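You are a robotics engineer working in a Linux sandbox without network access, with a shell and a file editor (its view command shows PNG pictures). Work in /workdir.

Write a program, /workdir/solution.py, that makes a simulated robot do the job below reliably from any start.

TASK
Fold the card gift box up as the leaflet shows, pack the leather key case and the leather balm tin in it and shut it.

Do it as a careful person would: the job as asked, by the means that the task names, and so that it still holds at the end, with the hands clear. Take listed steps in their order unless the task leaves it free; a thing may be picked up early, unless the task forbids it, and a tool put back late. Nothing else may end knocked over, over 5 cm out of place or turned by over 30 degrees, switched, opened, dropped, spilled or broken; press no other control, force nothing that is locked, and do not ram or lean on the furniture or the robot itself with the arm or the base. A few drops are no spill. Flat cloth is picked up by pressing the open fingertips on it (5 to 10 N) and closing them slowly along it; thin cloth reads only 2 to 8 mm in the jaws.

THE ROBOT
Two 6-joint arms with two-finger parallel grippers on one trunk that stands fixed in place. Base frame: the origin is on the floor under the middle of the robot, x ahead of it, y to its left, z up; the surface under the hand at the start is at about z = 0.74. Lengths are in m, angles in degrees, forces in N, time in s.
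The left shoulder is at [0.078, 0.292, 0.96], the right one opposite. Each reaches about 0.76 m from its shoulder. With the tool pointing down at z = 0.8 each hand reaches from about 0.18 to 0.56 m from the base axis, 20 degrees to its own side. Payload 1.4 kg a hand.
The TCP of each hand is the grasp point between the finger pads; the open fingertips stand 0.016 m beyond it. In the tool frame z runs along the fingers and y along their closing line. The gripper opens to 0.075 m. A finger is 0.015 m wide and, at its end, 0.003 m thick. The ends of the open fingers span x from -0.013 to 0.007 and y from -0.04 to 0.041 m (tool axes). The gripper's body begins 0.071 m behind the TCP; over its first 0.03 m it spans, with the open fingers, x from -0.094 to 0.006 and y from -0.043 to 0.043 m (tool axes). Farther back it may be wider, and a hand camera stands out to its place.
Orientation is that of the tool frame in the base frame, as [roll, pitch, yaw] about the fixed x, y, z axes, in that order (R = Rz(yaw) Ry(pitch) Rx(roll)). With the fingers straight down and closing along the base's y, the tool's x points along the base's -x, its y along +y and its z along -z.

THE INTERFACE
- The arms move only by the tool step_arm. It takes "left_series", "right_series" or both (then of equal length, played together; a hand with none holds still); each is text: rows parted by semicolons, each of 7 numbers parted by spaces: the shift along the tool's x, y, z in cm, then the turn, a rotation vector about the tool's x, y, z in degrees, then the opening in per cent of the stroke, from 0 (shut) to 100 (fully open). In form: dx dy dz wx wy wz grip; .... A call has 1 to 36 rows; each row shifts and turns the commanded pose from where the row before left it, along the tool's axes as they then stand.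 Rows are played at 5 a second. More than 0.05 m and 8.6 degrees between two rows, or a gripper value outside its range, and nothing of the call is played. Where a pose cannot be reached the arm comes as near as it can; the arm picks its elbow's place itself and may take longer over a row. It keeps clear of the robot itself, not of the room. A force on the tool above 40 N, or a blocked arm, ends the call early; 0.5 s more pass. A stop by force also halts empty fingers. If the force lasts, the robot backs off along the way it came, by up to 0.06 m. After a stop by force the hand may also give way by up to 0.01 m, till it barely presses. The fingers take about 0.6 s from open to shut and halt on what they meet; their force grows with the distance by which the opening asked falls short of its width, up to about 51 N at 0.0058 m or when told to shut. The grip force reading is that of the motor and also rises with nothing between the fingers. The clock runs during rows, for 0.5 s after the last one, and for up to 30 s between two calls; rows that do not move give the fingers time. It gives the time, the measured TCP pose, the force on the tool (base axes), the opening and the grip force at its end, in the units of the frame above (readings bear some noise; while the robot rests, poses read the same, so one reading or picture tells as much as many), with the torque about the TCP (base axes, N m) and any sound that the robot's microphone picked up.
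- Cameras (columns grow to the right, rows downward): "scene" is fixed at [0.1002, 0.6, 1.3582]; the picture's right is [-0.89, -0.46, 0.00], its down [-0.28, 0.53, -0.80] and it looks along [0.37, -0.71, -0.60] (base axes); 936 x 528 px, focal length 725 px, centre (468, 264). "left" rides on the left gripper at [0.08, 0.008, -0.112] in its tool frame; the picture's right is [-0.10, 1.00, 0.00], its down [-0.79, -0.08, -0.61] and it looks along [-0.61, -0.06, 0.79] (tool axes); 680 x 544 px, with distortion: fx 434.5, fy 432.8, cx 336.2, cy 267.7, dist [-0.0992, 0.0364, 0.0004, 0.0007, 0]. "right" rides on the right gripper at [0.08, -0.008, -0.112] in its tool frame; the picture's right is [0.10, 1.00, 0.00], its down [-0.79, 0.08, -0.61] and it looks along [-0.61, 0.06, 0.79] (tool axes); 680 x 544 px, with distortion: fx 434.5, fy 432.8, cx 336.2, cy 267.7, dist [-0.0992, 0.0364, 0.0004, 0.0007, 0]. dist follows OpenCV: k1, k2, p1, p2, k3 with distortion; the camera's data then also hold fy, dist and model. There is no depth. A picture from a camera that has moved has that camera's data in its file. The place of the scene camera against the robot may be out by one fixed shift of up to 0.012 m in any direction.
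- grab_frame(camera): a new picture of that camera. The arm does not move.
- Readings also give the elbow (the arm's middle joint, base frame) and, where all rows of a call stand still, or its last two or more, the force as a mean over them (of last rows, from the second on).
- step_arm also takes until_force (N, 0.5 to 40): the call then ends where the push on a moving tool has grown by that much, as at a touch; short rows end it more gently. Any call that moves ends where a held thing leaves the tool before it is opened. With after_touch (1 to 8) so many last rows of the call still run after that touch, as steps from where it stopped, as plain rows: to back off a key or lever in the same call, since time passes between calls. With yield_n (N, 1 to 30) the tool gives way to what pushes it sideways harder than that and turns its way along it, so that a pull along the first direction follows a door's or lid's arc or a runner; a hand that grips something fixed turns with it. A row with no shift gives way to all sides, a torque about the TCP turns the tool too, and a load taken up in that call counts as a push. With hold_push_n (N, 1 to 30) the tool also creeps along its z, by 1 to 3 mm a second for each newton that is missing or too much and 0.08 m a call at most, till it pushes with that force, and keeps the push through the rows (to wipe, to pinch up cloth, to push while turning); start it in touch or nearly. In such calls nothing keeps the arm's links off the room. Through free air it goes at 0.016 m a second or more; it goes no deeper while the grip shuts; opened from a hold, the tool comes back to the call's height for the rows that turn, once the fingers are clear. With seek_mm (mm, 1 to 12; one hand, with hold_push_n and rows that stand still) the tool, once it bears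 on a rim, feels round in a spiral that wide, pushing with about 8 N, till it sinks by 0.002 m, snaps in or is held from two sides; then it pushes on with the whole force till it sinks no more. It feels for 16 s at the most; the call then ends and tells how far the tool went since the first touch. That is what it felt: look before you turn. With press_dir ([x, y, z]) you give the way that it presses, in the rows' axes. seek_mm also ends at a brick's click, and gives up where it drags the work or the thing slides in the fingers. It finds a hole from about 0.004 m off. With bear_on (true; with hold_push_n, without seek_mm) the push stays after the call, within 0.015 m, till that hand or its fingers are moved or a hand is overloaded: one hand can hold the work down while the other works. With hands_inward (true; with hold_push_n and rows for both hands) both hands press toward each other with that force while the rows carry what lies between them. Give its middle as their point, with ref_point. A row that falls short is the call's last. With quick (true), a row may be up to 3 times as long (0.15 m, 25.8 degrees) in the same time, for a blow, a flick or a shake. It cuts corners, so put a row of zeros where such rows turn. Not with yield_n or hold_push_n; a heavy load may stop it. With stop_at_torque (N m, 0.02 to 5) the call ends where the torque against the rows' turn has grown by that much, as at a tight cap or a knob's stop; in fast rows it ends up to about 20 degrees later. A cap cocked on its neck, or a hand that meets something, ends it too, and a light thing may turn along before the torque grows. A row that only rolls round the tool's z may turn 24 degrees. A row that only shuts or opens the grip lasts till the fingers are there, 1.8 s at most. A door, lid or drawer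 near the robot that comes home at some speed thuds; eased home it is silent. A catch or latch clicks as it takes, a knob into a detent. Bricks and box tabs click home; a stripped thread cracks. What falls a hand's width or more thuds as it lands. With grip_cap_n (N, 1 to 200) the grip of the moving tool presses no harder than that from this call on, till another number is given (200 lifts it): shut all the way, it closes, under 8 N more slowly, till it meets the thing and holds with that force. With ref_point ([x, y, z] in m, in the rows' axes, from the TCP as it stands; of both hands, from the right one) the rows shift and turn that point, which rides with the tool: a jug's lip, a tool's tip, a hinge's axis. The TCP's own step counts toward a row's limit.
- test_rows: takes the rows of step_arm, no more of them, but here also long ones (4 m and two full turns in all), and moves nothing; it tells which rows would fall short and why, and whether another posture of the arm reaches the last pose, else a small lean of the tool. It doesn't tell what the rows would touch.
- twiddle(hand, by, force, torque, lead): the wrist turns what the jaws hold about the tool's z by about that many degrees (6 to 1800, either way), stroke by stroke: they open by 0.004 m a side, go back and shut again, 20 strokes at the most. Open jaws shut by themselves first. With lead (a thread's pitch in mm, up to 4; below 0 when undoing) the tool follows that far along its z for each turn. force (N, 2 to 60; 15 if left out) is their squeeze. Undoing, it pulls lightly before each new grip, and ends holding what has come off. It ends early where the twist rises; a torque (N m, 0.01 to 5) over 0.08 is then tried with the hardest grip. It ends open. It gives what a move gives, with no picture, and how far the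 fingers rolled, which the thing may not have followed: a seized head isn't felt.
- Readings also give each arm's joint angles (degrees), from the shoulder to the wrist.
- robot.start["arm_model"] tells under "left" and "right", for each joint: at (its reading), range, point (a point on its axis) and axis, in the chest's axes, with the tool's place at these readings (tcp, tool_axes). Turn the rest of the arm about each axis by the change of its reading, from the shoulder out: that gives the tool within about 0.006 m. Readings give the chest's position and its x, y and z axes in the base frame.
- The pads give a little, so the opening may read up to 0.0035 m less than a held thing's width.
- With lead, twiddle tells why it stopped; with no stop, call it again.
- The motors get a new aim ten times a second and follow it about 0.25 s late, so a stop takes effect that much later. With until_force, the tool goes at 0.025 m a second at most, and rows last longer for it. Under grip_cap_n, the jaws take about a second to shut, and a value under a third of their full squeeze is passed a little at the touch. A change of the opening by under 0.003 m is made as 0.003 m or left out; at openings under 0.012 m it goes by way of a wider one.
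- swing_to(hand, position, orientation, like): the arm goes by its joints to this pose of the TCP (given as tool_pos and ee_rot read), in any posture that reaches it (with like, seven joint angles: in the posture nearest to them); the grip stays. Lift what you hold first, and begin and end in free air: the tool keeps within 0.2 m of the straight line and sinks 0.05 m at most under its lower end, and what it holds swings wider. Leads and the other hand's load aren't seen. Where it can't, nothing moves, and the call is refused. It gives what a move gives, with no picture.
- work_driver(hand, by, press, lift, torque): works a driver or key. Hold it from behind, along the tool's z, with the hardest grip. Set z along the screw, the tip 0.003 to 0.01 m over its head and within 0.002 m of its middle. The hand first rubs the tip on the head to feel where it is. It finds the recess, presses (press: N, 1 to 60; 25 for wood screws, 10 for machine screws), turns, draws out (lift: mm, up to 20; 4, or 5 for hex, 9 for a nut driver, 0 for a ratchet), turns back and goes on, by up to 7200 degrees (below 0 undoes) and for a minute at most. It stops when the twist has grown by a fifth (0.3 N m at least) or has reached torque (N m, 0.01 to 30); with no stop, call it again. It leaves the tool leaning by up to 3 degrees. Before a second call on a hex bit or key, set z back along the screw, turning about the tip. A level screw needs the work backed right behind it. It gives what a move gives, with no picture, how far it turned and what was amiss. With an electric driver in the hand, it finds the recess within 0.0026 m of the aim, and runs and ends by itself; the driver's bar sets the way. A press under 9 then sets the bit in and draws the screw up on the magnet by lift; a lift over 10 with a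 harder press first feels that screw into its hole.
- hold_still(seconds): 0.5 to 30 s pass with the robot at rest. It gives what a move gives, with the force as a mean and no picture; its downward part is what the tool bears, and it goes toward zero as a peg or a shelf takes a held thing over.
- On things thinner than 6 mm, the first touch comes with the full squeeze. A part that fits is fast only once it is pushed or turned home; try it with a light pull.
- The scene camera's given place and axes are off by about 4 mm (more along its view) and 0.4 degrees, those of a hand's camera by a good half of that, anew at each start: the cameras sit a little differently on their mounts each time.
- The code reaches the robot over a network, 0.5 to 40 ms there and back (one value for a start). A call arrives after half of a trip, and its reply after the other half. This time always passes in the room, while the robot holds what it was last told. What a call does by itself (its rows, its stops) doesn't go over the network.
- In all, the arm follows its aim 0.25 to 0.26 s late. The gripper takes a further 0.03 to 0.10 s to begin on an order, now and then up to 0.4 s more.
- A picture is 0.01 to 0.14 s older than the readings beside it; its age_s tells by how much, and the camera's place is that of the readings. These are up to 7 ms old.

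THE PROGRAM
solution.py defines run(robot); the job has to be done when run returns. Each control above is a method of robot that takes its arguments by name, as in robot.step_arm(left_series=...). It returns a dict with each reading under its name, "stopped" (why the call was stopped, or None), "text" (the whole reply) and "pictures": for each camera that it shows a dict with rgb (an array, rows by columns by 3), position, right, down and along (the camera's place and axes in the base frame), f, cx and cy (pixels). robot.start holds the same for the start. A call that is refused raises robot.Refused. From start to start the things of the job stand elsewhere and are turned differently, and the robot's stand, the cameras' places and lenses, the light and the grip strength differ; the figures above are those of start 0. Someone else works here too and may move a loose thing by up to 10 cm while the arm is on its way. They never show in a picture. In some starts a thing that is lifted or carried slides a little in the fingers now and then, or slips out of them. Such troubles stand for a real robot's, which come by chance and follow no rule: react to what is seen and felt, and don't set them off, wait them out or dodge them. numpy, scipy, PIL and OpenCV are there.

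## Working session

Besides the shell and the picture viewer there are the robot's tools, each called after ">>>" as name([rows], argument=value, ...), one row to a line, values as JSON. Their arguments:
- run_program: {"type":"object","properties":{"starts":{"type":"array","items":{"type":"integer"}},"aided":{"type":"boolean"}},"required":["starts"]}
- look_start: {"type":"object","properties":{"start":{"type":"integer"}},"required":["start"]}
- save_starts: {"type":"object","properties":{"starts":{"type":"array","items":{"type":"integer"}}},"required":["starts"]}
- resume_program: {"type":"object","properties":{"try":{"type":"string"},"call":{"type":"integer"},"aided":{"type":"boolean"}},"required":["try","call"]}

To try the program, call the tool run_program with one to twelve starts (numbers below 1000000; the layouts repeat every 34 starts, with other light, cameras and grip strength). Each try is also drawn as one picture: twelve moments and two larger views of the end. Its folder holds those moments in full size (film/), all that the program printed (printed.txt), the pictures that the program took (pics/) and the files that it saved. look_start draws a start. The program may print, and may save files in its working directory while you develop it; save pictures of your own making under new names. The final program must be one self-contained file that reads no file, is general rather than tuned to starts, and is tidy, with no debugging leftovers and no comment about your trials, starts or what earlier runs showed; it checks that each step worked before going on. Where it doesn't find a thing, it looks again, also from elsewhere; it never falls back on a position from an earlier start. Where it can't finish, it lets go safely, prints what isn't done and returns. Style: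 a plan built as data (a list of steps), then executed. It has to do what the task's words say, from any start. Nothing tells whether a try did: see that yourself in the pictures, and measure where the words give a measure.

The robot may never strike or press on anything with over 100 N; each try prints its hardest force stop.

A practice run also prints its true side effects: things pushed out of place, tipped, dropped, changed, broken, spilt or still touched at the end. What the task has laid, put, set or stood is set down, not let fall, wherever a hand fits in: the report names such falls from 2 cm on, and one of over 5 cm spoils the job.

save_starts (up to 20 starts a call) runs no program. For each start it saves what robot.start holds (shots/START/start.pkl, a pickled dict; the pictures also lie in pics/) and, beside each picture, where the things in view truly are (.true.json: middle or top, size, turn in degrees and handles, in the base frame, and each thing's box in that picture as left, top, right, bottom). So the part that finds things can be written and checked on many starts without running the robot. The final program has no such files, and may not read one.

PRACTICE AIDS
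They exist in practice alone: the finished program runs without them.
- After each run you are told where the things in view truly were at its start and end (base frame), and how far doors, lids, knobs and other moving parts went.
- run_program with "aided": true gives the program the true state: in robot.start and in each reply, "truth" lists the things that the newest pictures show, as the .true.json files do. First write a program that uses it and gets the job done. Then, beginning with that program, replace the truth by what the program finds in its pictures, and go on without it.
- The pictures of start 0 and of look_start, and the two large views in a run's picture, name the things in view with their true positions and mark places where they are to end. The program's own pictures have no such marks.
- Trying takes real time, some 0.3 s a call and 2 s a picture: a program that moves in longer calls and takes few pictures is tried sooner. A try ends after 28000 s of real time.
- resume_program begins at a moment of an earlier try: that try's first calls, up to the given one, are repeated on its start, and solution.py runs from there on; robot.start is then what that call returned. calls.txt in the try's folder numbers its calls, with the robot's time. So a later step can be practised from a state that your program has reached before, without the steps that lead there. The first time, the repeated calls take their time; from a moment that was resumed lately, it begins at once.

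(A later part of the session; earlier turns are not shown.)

View /workdir/tmp/ends_067.png

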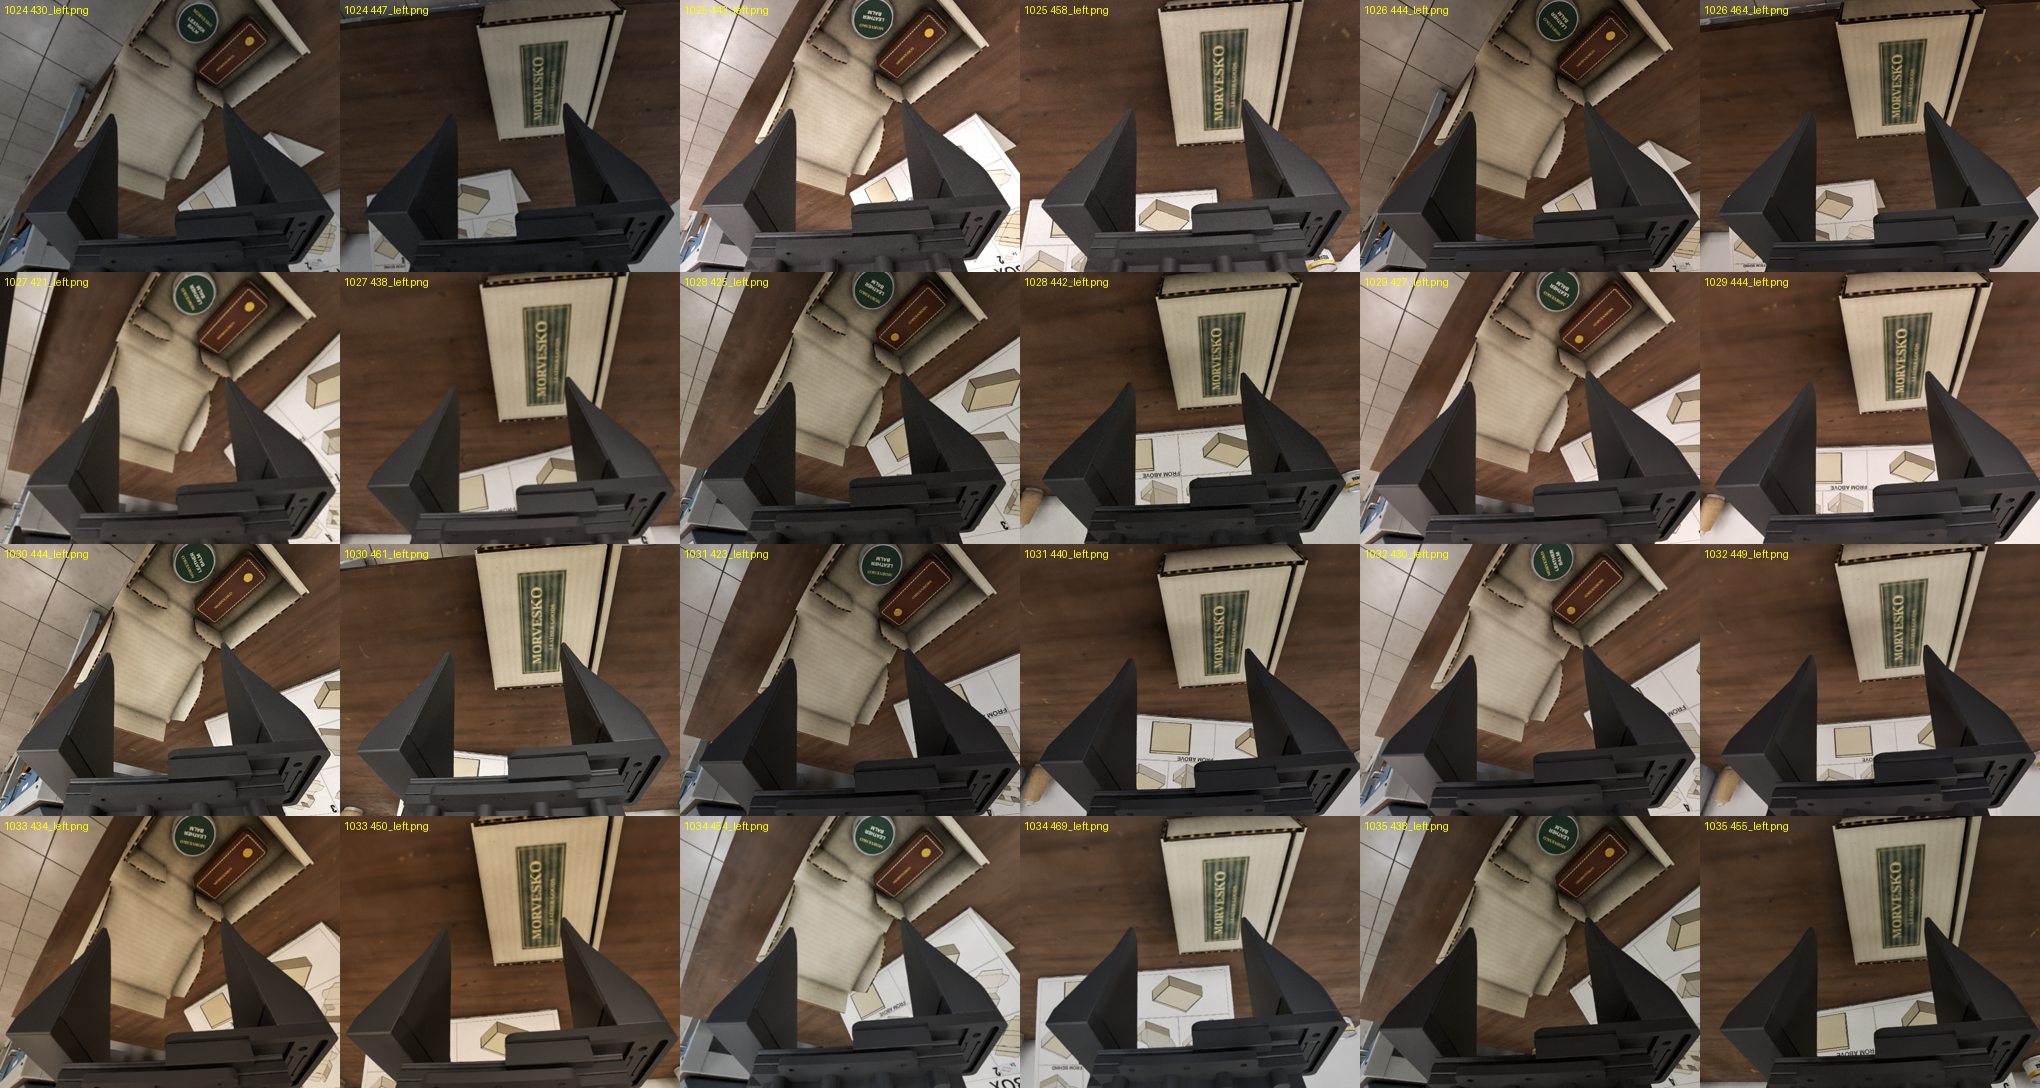

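```bash
cd /workdir && cat dev/ends.py; ls; ls tries 2>/dev/null | tail -20
```

```text
"""Montage of the last picture before shutting and the last picture of each try of a run."""
import sys,glob
from PIL import Image,ImageDraw
D=sorted(glob.glob('/workdir/runs/%s_*'%sys.argv[1]));W,H=340,272
M=Image.new('RGB',(W*6,H*((len(D)+2)//3)))
for i,d in enumerate(D):
    P=sorted(glob.glob(d+'/pics/*.png'),key=lambda p:int(p.split('/')[-1].split('_')[0]))
    for k,p in enumerate(P[-2:]):
        im=Image.open(p).convert('RGB').resize((W,H));ImageDraw.Draw(im).text((4,4),d.split('start')[1]+' '+p.split('/')[-1],fill=(255,255,0))
        M.paste(im,((i%3*2+k)*W,i//3*H))
M.save('/workdir/tmp/ends_%s.png'%sys.argv[1])
__pycache__
dev
pics
runs
shots
solution.py
src
start0
tmp
```

```bash
cd /workdir && for d in runs/067_*; do echo "== $d"; cat $d/printed.txt | cut -c1-200 | tail -6; grep -ci "blocked\|stopped" $d/calls.txt; done; echo; grep -n -i "#.*\(trial\|start [0-9]\|run [0-9]\|earlier\|debug\|todo\)" solution.py; grep -n "^import\|^from" solution.py; grep -n "^PLAN" -A 30 solution.py | cut -c1-150
```

```text
== runs/067_start1024
The box is folded, packed and shut.
0
== runs/067_start1025
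Trying to put the key case aside: the key case is not between the fingers
The box is folded, packed and shut.
0
== runs/067_start1026
The box is folded, packed and shut.
0
== runs/067_start1027
The box is folded, packed and shut.
0
== runs/067_start1028
The box is folded, packed and shut.
0
== runs/067_start1029
The box is folded, packed and shut.
0
== runs/067_start1030
The box is folded, packed and shut.
0
== runs/067_start1031
The box is folded, packed and shut.
0
== runs/067_start1032
The box is folded, packed and shut.
0
== runs/067_start1033
Trying to pack the key case: the key case is not between the fingers
The box is folded, packed and shut.
0
== runs/067_start1034
The box is folded, packed and shut.
0
== runs/067_start1035
The box is folded, packed and shut.
0

6:import re
7:from collections import namedtuple
9:import cv2
10:import numpy as np
11:from numpy.linalg import inv, norm
12:from scipy.spatial import cKDTree
2190:PLAN = [
2191-    Step('find the blank, the leaflet and the things', Job.survey),
2192-    Step('put the balm tin aside', Job.put_aside, dict(name='balm tin', x=0)),
2193-    Step('put the key case aside', Job.put_aside, dict(name='key case', x=105)),
2194-    Step('fold one side up', Job.fold_first_side, dict(peak=149), SIDES),
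2195-    Step('fold the other side up', Job.fold_second_side, dict(lie=Lie(0, -40, 128, 115), peak=149), SIDES),
2196-    Step('turn the front ears in', Job.turn_ears, dict(
2197-        side='left', ears=FRONT_EARS, lie=Lie(0, 75, 177, 50), spots=((0, 180), (0, 225), (0, 140)), peak=153), FRONT_EARS),
2198-    Step('turn the back ears in', Job.turn_ears, dict(
2199-        side='right', ears=BACK_EARS, lie=Lie(0, -135, 181, 50), spots=((0, -150), (0, -165)), peak=156), BACK_EARS),
2200-    Step('raise the front wall', Job.raise_front, dict(lie=Lie(5, -30, 180, 60)), ('front',)),
2201-    Step('roll the front wall over the ears', Job.roll_front, {}, ('front',)),
2202-    Step('press its tabs home', Job.lock_front),
2203-    Step('raise the back wall', Job.raise_back, dict(lie=Lie(0, 10, 180, 60), then=ON_LID), ('back',)),
2204-    Step('fold the near wing', Job.fold_on_lid, dict(side='right', name='wing+', lie=ON_LID, peak=160), ('wing+',)),
2205-    Step('fold the far wing', Job.fold_on_lid, dict(side='right', name='wing-', lie=ON_LID, peak=160), ('wing-',)),
2206-    Step('fold the flap', Job.fold_on_lid, dict(side='left', name='flap', lie=ON_LID, peak=104), ('flap',)),
2207-    Step('stand the box on its base', Job.stand, dict(lie=Lie(0, 20, 180, 80)), ('back',)),
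2208-    Step('press the front wall square', Job.lock_front),
2209-    Step('pack the key case', Job.pack, dict(name='key case', spot=(-36, 3))),
2210-    Step('pack the balm tin', Job.pack, dict(name='balm tin', spot=(30, 3))),
2211-    Step('shut the box', Job.shut, {}, ('back', 'lid')),
2212-]
2213-
2214-
2215-def run(robot):
2216-    job = Job(robot)
2217-    for number, step in enumerate(PLAN):
2218-        if not job.carry_out(step):
2219-            print('Not done: %s.' % '; '.join(later.what for later in PLAN[number:]))
2220-            return
```

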